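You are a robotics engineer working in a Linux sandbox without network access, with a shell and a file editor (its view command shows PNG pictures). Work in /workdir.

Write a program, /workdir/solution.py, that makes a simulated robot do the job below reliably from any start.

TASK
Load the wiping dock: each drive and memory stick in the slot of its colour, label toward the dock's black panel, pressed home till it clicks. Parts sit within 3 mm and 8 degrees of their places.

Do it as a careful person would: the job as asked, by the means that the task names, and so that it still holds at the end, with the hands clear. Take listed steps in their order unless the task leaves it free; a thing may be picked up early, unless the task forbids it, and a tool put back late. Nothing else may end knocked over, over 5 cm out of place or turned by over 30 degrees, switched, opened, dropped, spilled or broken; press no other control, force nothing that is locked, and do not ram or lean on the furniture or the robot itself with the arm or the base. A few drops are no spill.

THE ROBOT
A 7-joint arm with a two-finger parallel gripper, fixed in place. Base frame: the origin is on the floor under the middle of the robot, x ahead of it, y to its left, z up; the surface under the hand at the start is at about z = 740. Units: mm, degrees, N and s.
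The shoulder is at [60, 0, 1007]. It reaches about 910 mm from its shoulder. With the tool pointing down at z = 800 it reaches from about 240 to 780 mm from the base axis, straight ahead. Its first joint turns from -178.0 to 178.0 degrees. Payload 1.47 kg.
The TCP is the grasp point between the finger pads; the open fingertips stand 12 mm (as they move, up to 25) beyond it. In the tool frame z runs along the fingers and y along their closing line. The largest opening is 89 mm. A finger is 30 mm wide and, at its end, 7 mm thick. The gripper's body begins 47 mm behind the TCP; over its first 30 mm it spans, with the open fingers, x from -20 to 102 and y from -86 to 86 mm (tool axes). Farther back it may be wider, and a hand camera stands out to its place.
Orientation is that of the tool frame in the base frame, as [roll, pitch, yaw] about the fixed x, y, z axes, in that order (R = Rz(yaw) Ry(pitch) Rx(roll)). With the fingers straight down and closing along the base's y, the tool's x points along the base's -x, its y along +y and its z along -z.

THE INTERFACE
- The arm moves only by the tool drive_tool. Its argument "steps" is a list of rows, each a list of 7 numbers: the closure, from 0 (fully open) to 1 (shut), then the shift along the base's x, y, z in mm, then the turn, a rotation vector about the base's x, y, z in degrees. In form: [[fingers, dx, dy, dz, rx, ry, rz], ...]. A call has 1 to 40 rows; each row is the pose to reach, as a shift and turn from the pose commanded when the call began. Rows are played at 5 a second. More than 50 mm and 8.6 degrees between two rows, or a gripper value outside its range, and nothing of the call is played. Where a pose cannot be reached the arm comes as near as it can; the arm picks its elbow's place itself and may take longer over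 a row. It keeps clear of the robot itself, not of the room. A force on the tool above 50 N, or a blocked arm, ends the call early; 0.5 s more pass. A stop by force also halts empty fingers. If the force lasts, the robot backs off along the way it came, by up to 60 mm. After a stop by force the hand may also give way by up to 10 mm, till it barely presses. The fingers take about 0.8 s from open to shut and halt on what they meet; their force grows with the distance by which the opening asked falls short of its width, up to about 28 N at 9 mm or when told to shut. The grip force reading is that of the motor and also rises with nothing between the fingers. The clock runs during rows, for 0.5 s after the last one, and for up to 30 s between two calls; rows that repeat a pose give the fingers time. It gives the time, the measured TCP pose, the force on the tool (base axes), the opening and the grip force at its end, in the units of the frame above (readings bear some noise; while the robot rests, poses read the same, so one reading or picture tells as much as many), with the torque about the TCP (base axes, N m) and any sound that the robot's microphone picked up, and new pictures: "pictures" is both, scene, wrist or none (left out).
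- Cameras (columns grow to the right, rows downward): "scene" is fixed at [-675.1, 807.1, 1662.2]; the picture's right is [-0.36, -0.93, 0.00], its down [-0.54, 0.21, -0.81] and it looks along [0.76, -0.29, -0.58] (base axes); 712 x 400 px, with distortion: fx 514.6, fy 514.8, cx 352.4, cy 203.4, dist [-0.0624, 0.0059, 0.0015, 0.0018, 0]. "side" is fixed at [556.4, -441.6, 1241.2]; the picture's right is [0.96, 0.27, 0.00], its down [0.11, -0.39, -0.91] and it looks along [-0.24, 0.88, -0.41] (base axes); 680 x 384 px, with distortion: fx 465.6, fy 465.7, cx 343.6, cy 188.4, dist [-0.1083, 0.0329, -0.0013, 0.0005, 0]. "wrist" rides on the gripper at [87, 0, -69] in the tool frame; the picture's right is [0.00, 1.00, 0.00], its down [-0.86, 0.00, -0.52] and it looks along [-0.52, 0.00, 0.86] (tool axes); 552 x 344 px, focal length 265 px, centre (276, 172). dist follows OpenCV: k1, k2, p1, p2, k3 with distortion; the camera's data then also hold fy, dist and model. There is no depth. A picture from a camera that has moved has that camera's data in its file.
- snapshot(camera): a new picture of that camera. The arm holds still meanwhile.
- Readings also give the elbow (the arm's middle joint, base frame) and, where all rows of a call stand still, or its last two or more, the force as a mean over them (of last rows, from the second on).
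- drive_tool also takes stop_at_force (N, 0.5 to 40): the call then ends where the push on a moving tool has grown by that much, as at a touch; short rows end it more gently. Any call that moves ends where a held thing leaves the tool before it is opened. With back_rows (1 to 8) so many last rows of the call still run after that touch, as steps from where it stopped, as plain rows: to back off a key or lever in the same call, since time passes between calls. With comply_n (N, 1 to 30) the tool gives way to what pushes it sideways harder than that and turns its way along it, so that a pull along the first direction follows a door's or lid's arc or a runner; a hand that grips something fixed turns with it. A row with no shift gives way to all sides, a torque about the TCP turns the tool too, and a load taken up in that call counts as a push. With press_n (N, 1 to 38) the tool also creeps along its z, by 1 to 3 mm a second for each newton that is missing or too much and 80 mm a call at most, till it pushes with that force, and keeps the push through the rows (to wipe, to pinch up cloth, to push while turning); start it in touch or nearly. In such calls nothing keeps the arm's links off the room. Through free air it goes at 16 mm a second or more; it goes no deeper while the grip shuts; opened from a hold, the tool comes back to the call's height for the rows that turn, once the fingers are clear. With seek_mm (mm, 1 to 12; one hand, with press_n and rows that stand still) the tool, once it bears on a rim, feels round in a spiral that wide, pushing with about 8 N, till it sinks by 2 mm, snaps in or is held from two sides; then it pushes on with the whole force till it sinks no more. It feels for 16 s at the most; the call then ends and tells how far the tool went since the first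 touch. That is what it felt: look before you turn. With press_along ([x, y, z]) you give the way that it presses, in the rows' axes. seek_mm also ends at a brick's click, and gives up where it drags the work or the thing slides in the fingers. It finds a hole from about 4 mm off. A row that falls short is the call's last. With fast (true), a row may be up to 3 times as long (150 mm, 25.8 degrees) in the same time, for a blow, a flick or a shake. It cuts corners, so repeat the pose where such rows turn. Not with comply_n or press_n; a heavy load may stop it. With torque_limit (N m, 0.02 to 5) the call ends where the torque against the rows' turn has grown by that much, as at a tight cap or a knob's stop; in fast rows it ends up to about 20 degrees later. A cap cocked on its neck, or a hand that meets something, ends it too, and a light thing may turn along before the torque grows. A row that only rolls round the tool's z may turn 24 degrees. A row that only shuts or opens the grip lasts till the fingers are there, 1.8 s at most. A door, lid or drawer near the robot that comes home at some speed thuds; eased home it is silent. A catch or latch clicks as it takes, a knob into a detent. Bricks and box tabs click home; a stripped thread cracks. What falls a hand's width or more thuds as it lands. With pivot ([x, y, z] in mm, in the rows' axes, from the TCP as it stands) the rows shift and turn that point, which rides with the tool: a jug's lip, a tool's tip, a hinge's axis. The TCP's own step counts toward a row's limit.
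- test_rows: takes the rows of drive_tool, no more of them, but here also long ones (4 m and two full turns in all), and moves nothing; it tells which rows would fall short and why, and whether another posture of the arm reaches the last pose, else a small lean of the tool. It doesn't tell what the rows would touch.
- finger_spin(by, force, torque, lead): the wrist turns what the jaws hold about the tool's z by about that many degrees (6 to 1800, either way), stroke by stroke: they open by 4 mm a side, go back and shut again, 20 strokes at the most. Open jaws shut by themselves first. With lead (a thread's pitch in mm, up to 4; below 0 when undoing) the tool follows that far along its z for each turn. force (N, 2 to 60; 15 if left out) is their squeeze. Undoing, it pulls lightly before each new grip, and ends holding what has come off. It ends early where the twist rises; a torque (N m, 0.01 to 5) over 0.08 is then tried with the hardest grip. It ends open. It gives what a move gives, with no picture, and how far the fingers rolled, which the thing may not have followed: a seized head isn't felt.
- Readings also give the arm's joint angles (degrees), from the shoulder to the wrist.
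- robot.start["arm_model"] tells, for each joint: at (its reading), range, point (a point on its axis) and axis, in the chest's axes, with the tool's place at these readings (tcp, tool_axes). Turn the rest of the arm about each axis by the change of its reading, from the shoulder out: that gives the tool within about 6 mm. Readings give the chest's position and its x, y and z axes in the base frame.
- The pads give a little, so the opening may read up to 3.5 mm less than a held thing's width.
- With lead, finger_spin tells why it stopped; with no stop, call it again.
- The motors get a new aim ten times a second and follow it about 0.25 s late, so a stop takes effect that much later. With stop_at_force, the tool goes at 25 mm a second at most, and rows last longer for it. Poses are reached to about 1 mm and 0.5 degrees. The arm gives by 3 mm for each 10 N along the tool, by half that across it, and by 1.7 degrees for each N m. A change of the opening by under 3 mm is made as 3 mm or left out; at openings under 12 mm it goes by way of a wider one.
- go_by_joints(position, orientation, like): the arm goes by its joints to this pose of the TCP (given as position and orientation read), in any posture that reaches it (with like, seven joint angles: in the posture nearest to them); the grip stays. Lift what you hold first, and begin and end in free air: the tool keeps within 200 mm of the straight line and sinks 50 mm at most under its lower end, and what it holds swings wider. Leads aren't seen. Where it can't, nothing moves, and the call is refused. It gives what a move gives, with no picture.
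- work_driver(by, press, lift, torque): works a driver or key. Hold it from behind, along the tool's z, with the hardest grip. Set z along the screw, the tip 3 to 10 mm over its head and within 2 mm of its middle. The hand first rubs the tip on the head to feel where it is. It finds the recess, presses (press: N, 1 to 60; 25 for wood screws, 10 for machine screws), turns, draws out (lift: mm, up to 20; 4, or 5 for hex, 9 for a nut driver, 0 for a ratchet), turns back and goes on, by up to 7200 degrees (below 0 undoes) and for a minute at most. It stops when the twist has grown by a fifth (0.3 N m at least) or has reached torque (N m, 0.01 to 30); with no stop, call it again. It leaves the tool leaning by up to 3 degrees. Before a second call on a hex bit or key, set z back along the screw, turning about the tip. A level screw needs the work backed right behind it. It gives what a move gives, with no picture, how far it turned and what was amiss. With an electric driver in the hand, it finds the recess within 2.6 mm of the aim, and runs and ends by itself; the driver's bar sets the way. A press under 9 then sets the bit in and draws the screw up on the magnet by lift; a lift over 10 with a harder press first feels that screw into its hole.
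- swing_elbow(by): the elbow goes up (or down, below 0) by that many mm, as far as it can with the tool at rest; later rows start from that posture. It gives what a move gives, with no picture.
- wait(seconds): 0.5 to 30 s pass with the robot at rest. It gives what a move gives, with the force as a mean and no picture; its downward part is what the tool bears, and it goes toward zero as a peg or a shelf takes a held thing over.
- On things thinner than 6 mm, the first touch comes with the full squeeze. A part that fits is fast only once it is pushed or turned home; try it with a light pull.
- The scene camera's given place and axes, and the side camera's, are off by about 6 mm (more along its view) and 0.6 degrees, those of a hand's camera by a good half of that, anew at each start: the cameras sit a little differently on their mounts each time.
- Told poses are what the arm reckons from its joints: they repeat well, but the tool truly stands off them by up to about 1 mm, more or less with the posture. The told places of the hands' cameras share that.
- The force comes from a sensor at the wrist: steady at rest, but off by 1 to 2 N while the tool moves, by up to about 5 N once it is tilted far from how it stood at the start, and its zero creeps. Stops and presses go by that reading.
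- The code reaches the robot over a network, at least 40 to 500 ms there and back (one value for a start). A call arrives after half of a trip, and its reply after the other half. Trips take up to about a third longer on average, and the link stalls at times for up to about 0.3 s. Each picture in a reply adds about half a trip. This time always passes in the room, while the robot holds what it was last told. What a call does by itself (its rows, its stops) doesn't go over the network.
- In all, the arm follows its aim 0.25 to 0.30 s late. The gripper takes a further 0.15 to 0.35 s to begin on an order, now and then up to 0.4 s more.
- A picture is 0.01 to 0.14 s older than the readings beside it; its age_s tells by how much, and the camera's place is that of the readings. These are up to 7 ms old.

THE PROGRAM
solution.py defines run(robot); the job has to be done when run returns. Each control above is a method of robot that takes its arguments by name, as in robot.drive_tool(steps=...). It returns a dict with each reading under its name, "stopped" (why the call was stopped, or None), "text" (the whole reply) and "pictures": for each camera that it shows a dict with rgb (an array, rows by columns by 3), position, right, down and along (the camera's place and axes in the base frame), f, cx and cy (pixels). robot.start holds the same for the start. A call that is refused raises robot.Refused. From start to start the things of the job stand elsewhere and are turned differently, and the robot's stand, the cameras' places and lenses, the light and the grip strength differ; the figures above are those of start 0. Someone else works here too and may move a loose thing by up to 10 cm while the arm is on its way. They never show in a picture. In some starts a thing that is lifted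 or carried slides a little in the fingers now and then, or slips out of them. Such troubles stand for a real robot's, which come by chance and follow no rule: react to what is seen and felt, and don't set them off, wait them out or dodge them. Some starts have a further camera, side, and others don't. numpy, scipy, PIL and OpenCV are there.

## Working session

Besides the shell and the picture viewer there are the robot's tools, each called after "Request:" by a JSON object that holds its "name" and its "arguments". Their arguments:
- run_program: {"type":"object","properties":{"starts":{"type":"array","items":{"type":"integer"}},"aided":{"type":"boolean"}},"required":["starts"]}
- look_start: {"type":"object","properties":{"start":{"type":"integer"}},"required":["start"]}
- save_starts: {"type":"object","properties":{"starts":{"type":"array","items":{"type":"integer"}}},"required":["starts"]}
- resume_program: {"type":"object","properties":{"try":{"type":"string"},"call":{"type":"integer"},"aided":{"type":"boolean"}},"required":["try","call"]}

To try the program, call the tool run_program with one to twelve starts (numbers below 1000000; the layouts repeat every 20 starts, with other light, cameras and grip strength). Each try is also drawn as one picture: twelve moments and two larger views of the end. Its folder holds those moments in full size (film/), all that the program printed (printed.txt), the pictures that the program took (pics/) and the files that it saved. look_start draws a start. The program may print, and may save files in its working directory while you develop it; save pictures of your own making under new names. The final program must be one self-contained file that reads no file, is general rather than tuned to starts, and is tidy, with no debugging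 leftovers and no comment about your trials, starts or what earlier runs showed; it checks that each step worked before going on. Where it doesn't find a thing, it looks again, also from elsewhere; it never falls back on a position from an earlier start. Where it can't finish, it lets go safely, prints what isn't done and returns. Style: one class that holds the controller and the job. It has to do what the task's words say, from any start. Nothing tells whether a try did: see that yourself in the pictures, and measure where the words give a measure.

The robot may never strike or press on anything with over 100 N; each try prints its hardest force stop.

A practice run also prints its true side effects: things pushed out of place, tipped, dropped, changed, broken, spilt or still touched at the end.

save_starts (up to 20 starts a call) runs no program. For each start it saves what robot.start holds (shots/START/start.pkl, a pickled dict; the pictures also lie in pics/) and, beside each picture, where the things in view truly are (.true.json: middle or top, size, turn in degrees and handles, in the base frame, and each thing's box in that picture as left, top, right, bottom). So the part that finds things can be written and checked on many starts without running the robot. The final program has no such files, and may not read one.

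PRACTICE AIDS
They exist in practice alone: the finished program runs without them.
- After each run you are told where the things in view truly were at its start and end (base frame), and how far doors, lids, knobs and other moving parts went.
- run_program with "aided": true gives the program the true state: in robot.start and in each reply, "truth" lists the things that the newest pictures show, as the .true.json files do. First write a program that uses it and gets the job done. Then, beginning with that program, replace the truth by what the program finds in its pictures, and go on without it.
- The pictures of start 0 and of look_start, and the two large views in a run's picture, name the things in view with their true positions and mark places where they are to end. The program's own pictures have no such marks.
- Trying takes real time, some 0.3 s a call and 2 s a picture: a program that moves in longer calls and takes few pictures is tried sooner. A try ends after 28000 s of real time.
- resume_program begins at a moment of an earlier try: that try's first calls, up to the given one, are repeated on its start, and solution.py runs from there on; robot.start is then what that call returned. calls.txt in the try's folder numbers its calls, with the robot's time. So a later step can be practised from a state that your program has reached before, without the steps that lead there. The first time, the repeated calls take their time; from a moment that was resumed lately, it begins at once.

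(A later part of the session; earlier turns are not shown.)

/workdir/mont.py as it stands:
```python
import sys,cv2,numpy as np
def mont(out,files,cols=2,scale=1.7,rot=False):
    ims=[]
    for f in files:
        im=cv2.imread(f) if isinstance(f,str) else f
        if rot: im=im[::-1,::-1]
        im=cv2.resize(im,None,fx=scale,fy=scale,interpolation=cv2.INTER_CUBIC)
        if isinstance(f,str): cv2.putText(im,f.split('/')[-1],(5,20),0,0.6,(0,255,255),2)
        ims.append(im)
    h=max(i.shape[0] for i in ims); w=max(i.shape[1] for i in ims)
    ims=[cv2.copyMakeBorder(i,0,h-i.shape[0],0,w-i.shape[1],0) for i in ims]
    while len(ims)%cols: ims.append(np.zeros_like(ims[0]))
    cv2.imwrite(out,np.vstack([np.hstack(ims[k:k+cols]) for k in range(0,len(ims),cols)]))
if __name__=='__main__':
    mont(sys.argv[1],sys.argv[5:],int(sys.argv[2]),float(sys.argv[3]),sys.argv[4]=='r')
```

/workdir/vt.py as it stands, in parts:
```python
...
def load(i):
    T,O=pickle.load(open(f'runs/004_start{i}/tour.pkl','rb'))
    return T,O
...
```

View /workdir/pics/lap.png

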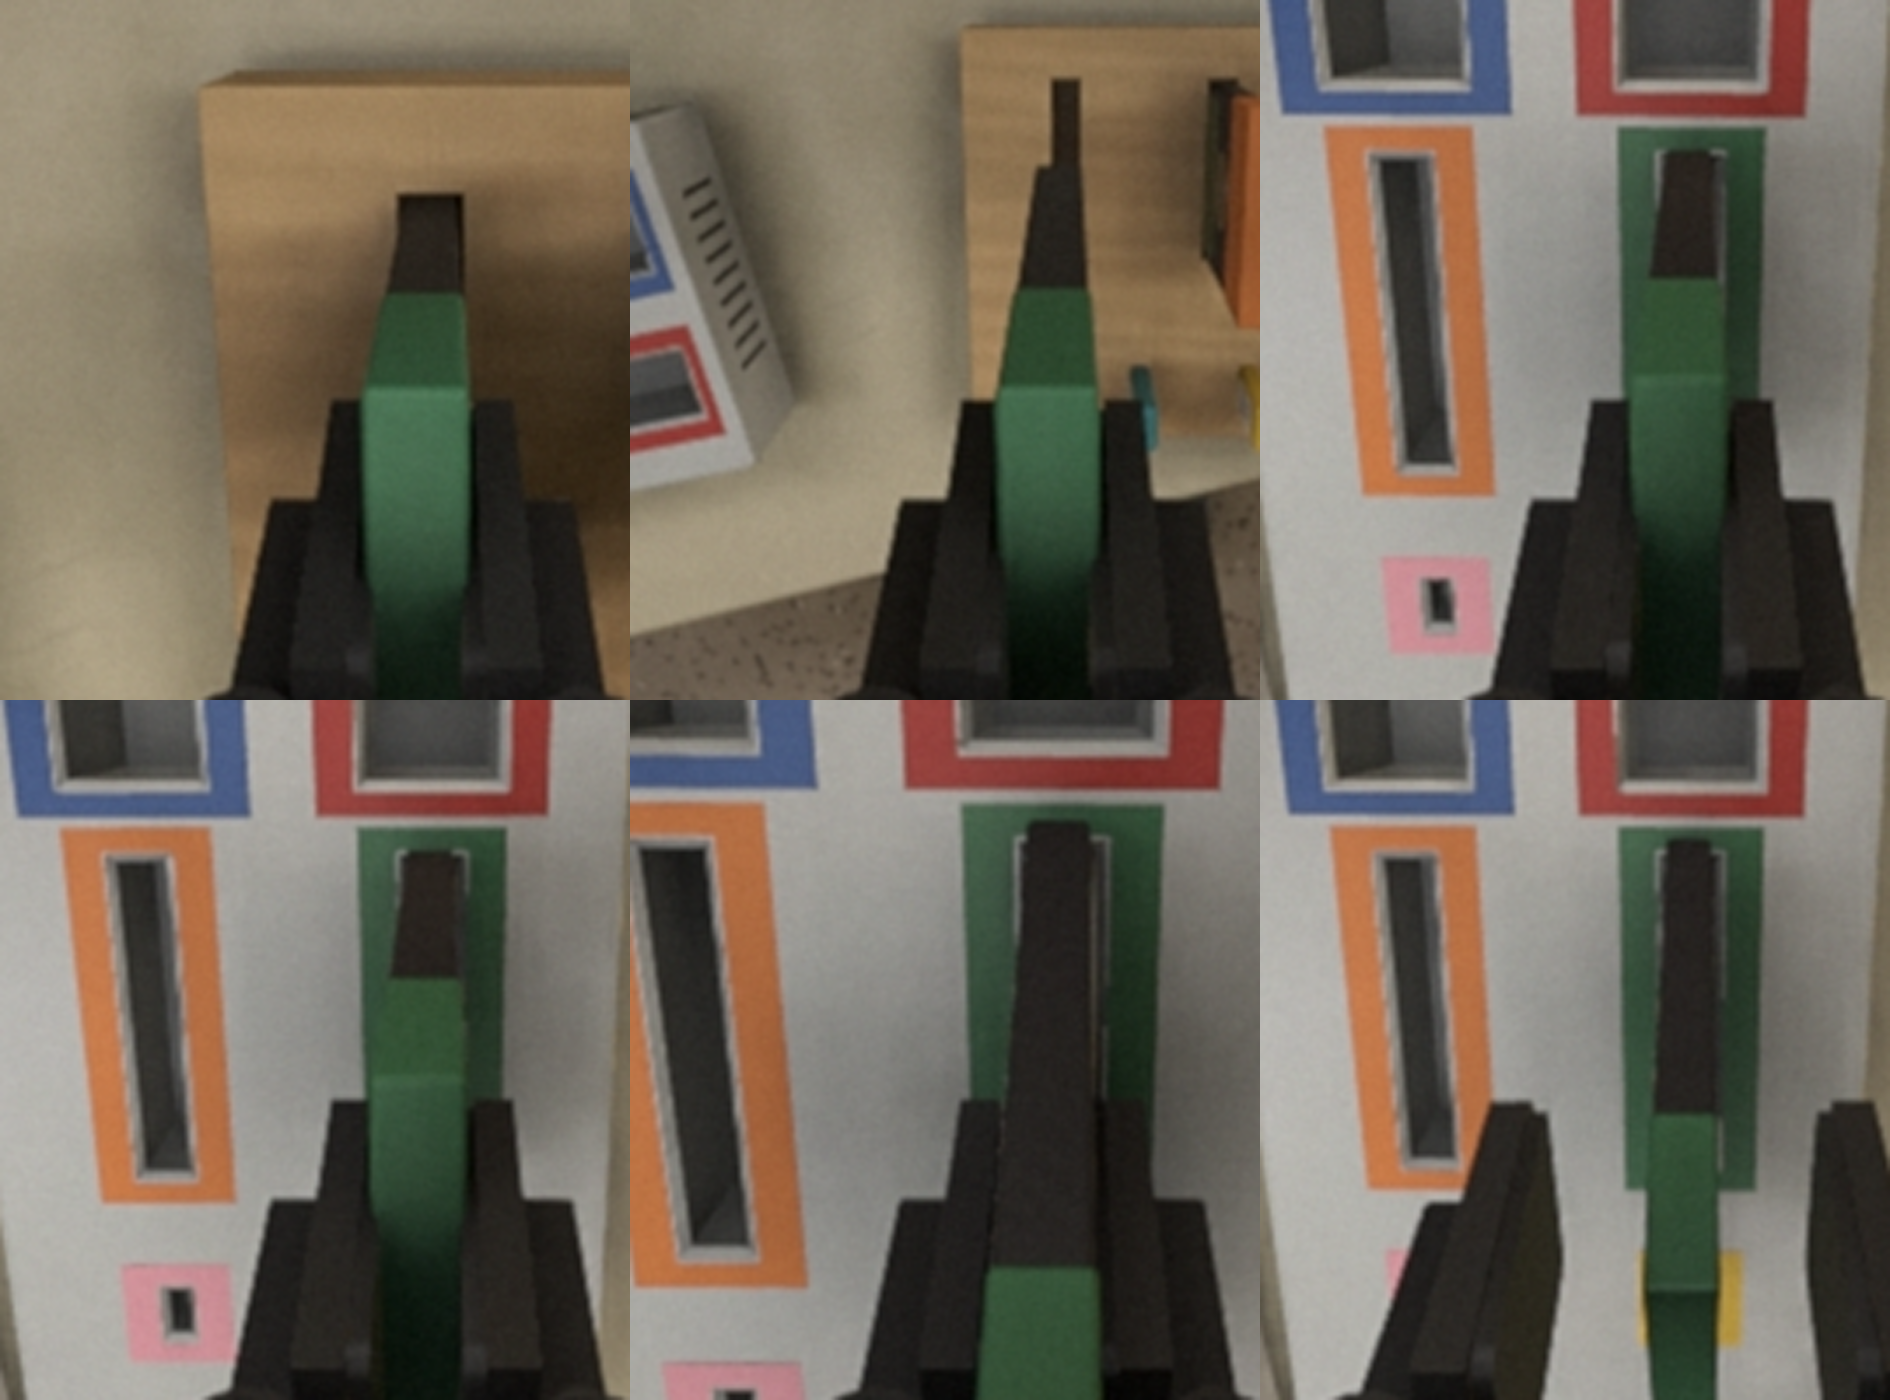

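```bash
cd /workdir && python -c "
import pickle,cv2,numpy as np
from mont import mont
S=pickle.load(open('runs/005_start0/saved.pkl','rb'))
im=lambda i:np.ascontiguousarray(S[i][1]['pictures']['wrist']['rgb'][:,:,::-1])
ims=[im(i)[150:344,190:360] for i in (17,18,19,21)]+[im(i)[100:344,190:360] for i in (33,34,35,37)]
mont('pics/lap.png',ims,4,2.8)
for i in (18,19,21,26,27,28,29,30,31,34,35,37):
  print(i,S[i][0],S[i][2]['position'],[t for t in S[i][1]['truth'] if np.hypot(*(np.array(t['centre'][:2])-S[i][2]['position'][:2]))<15])
"
```

```text
18 gripped [461.3, 219.8, 812.5] [{'name': 'memory stick', 'centre': [460.0, 219.0, 786.0], 'size': [19.0, 9.0, 56.0], 'yaw': 32.0, 'tilt': 0, 'foot_top_z': [758.0, 814.0]}]
19 lifted [460.7, 220.5, 1040.6] [{'name': 'memory stick', 'centre': [460.0, 220.0, 1014.0], 'size': [19.0, 9.0, 56.0], 'yaw': 32.0, 'tilt': 0, 'foot_top_z': [986.0, 1042.0]}]
21 over2 [228.6, 545.3, 860.0] [{'name': 'memory stick', 'centre': [229.0, 544.0, 834.0], 'size': [19.0, 9.0, 56.0], 'yaw': 132.0, 'tilt': 0, 'foot_top_z': [806.0, 862.0]}]
26 gripped [546.7, 251.3, 841.9] [{'name': 'laptop drive', 'centre': [546.0, 251.0, 800.0], 'size': [70.0, 10.0, 100.0], 'yaw': -151.0, 'tilt': 0, 'foot_top_z': [750.0, 850.0]}]
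27 lifted [546.2, 251.1, 1040.3] [{'name': 'laptop drive', 'centre': [546.0, 251.0, 995.0], 'size': [70.0, 10.0, 100.0], 'yaw': -151.0, 'tilt': 2, 'foot_top_z': [944.0, 1046.0]}]
28 over [308.3, 454.7, 903.7] [{'name': 'laptop drive', 'centre': [309.0, 454.0, 852.0], 'size': [70.0, 10.0, 100.0], 'yaw': 132.0, 'tilt': 4, 'foot_top_z': [799.0, 904.0]}]
29 over2 [308.0, 456.0, 900.9] [{'name': 'laptop drive', 'centre': [309.0, 455.0, 849.0], 'size': [70.0, 10.0, 100.0], 'yaw': 131.0, 'tilt': 4, 'foot_top_z': [797.0, 902.0]}]
30 in [302.3, 462.5, 854.4] [{'name': 'laptop drive', 'centre': [301.0, 464.0, 834.0], 'size': [70.0, 10.0, 100.0], 'yaw': 132.0, 'tilt': 26, 'foot_top_z': [774.0, 894.0]}]
31 after [309.0, 454.2, 906.8] [{'name': 'laptop drive', 'centre': [301.0, 463.0, 834.0], 'size': [70.0, 10.0, 100.0], 'yaw': 132.0, 'tilt': 26, 'foot_top_z': [774.0, 894.0]}]
34 gripped [161.4, 627.2, 882.3] [{'name': 'desktop drive', 'centre': [161.0, 626.0, 824.0], 'size': [102.0, 26.0, 147.0], 'yaw': -118.0, 'tilt': 0, 'foot_top_z': [750.0, 897.0]}]
35 lifted [160.8, 628.1, 1040.4] [{'name': 'desktop drive', 'centre': [160.0, 627.0, 982.0], 'size': [102.0, 26.0, 147.0], 'yaw': -118.0, 'tilt': 0, 'foot_top_z': [908.0, 1055.0]}]
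37 over2 [421.9, 418.3, 938.7] [{'name': 'desktop drive', 'centre': [421.0, 418.0, 880.0], 'size': [102.0, 26.0, 147.0], 'yaw': 131.0, 'tilt': 0, 'foot_top_z': [806.0, 954.0]}]
```

View /workdir/pics/lap.png

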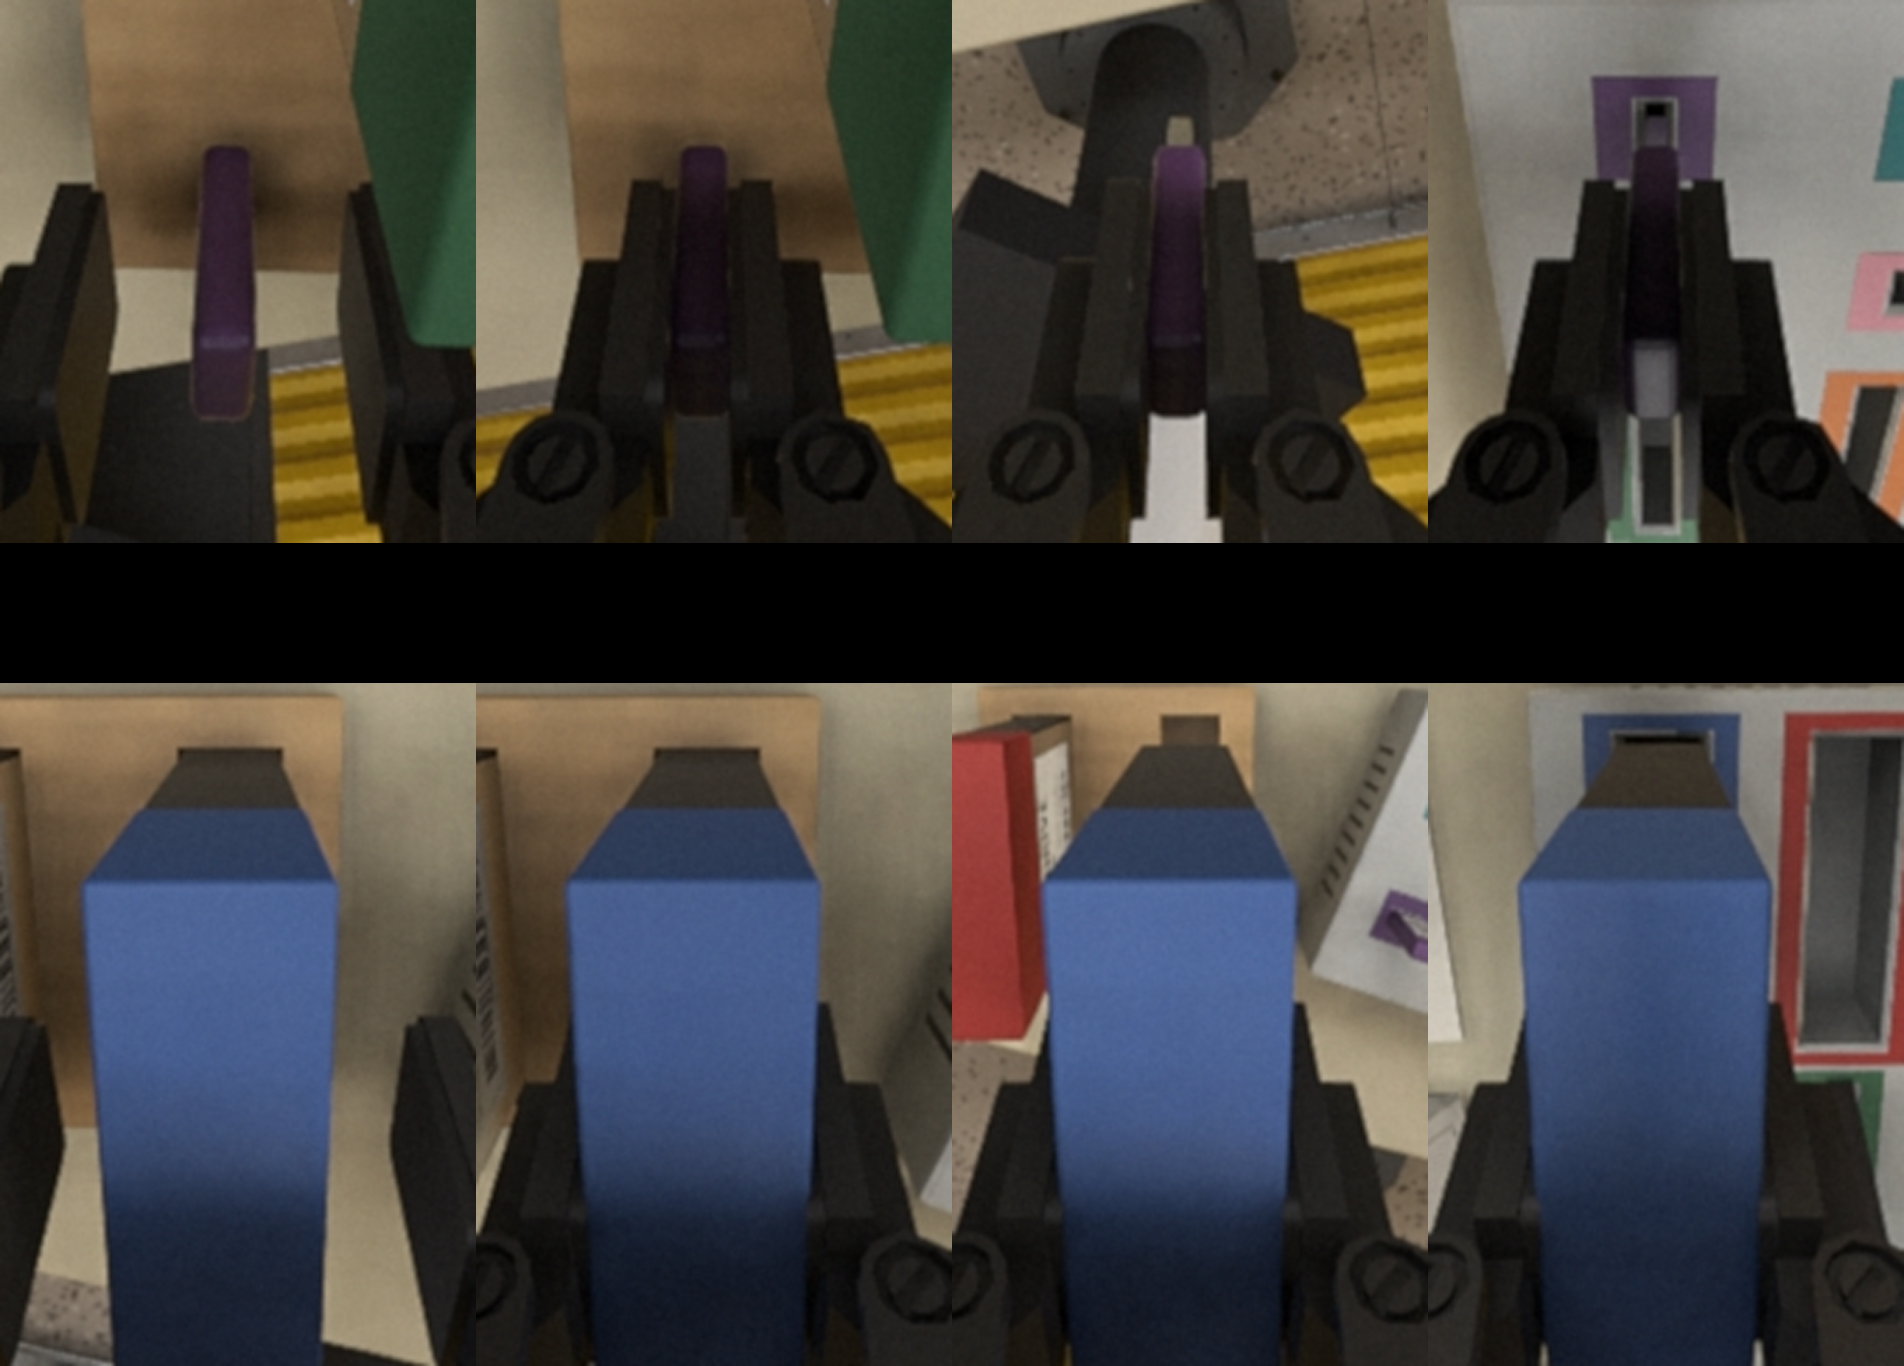

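```bash
cd /workdir && python -c "
import pickle,numpy as np
from scipy.spatial.transform import Rotation as Ro
np.set_printoptions(suppress=True,precision=4)
S=pickle.load(open('runs/005_start0/saved.pkl','rb'))
A=[];P=[]
for t,s,o in S:
  w=s['pictures']['wrist']; R=Ro.from_euler('xyz',o['orientation'],degrees=True).as_matrix()
  C=np.array([w[k] for k in('right','down','along')]).T
  A.append(R.T@C);P.append(R.T@(np.array(w['position'])-o['position']))
print(np.mean(A,0),np.std(A,0),np.median(P,0),np.std(P,0)); print({k:v for k,v in w.items() if k!='rgb'}); print({k:v for k,v in o.items() if k not in('pictures','truth')})
for i in (0,1,7):
  s=pickle.load(open(f'shots/{i}/start.pkl','rb')); print({k:v for k,v in s.items() if k not in('pictures','truth','text','arm_model')}); print({k:(v['f'],v['rgb'].shape) for k,v in s['pictures'].items()})
print(S[22][2]['text'])
"; grep -n "snap" runs/005_start0/log.txt | cut -c1-200; cat shots/0/pics/000_side.true.json | head -c 1500
```

```text
[[ 0.0011 -0.8558 -0.5173]
 [ 1.      0.001   0.0003]
 [ 0.0003 -0.5173  0.8558]] [[0.0005 0.0007 0.0011]
 [0.     0.0008 0.0011]
 [0.0012 0.0011 0.0007]] [ 87.0373  -0.3957 -69.1988] [0.5472 0.6199 0.1901]
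{'position': array([ 465.6,  369.2, 1037.4]), 'right': array([-0.748 , -0.6638, -0.0014]), 'down': array([-0.6386,  0.7191,  0.2742]), 'along': array([-0.181 ,  0.206 , -0.9617]), 'f': 265.2, 'cx': 276.0, 'cy': 172.0, 'age_s': 0.096}
{'stopped': None, 'text': "t: 261.0\nposition: [422.4, 417.5, 948.0]\norientation: [-179.8, -15.2, -48.5]\nwrist_force: [0.1, -0.2, 0.4]\ntorque: [0.05, 0.01, 0.02]\nopening: 49.7\ngripper_force: 0.1\njoint angles: [64.5, 19.4, -11.3, 96.0, -12.0, 68.5, 107.0]\nelbow: [131.9, 126.9, 1266.0]\njoints allow a turn about the tool's z of: [70.0, -290.0]\nchest position: [0.0, -0.0, 1007.0]\nchest axes: [[1.0, 0.0, 0.0], [0.0, 1.0, 0.0], [0.0, 0.0, 1.0]]", 't': 261.0, 'position': [422.4, 417.5, 948.0], 'orientation': [-179.8, -15.2, -48.5], 'wrist_force': [0.1, -0.2, 0.4], 'torque': [0.05, 0.01, 0.02], 'opening': 49.7, 'gripper_force': 0.1, 'joint angles': [64.5, 19.4, -11.3, 96.0, -12.0, 68.5, 107.0], 'elbow': [131.9, 126.9, 1266.0], "joints allow a turn about the tool's z of": [70.0, -290.0], 'chest position': [0.0, -0.0, 1007.0], 'chest axes': [[1.0, 0.0, 0.0], [0.0, 1.0, 0.0], [0.0, 0.0, 1.0]]}
{'stopped': None, 't': 0.0, 'position': [250.7, 421.1, 1077.2], 'orientation': [179.9, 0.0, 180.0], 'wrist_force': [0.0, 0.0, 0.0], 'torque': [0.0, 0.0, 0.0], 'opening': 88.8, 'gripper_force': 0.2, 'joint angles': [64.6, -3.3, 1.0, 102.5, 0.1, 80.7, -114.4], 'elbow': [73.8, 33.1, 1303.1], 'chest position': [-0.1, -0.0, 1007.0], 'chest axes': [[1.0, 0.0, 0.0], [0.0, 1.0, 0.0], [0.0, 0.0, 1.0]]}
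{'scene': (514.6, (400, 712, 3)), 'wrist': (265.2, (344, 552, 3)), 'side': (465.6, (384, 680, 3))}
{'stopped': None, 't': 0.0, 'position': [201.0, 334.4, 1039.8], 'orientation': [-180.0, 0.1, 180.0], 'wrist_force': [0.0, 0.0, 0.0], 'torque': [0.0, 0.0, 0.0], 'opening': 88.9, 'gripper_force': 0.0, 'joint angles': [68.2, -22.6, -0.9, 127.2, -0.4, 75.4, -112.4], 'elbow': [36.9, -60.0, 1297.8], 'chest position': [-0.1, 0.2, 1007.1], 'chest axes': [[1.0, 0.0, 0.0], [0.0, 1.0, 0.0], [0.0, 0.0, 1.0]]}
{'scene': (375.5, (400, 712, 3)), 'wrist': (265.2, (344, 552, 3)), 'side': (478.7, (384, 680, 3))}
{'stopped': None, 't': 0.0, 'position': [517.3, 63.0, 1038.1], 'orientation': [-179.9, 0.0, 180.0], 'wrist_force': [0.0, 0.0, 0.0], 'torque': [0.0, 0.0, 0.0], 'opening': 88.8, 'gripper_force': 0.0, 'joint angles': [98.9, -27.3, -76.0, 107.7, -26.9, 80.5, -150.7], 'elbow': [129.0, -114.1, 1273.0], 'chest position': [0.2, 0.0, 1007.1], 'chest axes': [[1.0, 0.0, 0.0], [0.0, 1.0, 0.0], [0.0, 0.0, 1.0]]}
{'scene': (514.6, (400, 712, 3)), 'wrist': (265.2, (344, 552, 3)), 'side': (478.7, (384, 680, 3))}
t: 96.4
position: [228.8, 545.5, 844.0]
orientation: [-179.7, 0.0, 131.8]
wrist_force: [-4.5, -14.0, 30.3]
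torque: [-0.57, 0.21, -0.01]
opening: 9.2
gripper_force: 27.6
joint angles: [76.2, 27.3, -4.0, 101.3, 2.6, 51.8, -60.7]
elbow: [106.8, 174.9, 1242.9]
joints allow a turn about the tool's z of: [270.0, -150.0]
chest position: [-0.3, -0.8, 1007.1]
chest axes: [[1.0, 0.0, 0.0003], [0.0, 1.0, 0.0009], [-0.0003, -0.0009, 1.0]]
57:85.8 [228.6, 545.2, 844.1] [-179.7, 0.0, 131.8] F [-2.3, -5.8, 11.4] T [-0.19, 0.06, 0.0] op 8.7 28.0 None ['heard: snap'] []
213:250.1 [422.7, 417.0, 894.1] [-179.9, -15.1, -48.4] F [-4.3, -8.3, 21.0] T [-0.25, 0.24, 0.08] op 26.0 28.0 None ['heard: snap'] []
{"time_s": 0.0, "things": [{"name": "wiping dock", "centre": [336.0, 468.0, 771.0], "size": [320.0, 140.0, 62.0], "yaw": 132.0, "tilt": 0, "foot_top_z": [740.0, 802.0], "box": [304, 171, 427, 263]}, {"name": "desktop drive", "centre": [99.0, 660.0, 823.0], "size": [102.0, 26.0, 147.0], "yaw": 62.0, "tilt": 0, "foot_top_z": [750.0, 897.0], "box": [270, 121, 306, 178]}, {"name": "desktop drive", "centre": [161.0, 627.0, 823.0], "size": [102.0, 26.0, 147.0], "yaw": -118.0, "tilt": 0, "foot_top_z": [750.0, 897.0], "box": [288, 125, 326, 185]}, {"name": "laptop drive", "centre": [546.0, 250.0, 800.0], "size": [70.0, 10.0, 100.0], "yaw": -151.0, "tilt": 0, "foot_top_z": [750.0, 850.0], "box": [427, 238, 472, 286]}, {"name": "laptop drive", "centre": [575.0, 198.0, 800.0], "size": [70.0, 10.0, 100.0], "yaw": 29.0, "tilt": 0, "foot_top_z": [750.0, 850.0], "box": [442, 256, 490, 308]}, {"name": "memory stick", "centre": [504.0, 141.0, 786.0], "size": [19.0, 9.0, 56.0], "yaw": -151.0, "tilt": 0, "foot_top_z": [758.0, 814.0], "box": [408, 292, 422, 319]}, {"name": "memory stick", "centre": [460.0, 219.0, 786.0], "size": [19.0, 9.0, 56.0], "yaw": 29.0, "tilt": 0, "foot_top_z": [758.0, 814.0], "box": [389,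 261, 402, 285]}, {"name": "memory stick", "centre": [526.0, 101.0, 786.0], "size": [19.0, 9.0, 56.0], "yaw": 29.0, "tilt": 0, "foot_top_z": [758.0, 814.0], "box": [419, 310, 434, 339]}, {"name": "memory stick", "centre": [482.0, 180.0, 786.0], "size": [19.0, 9.0, 56.0], "yaw": -151.0, "
```

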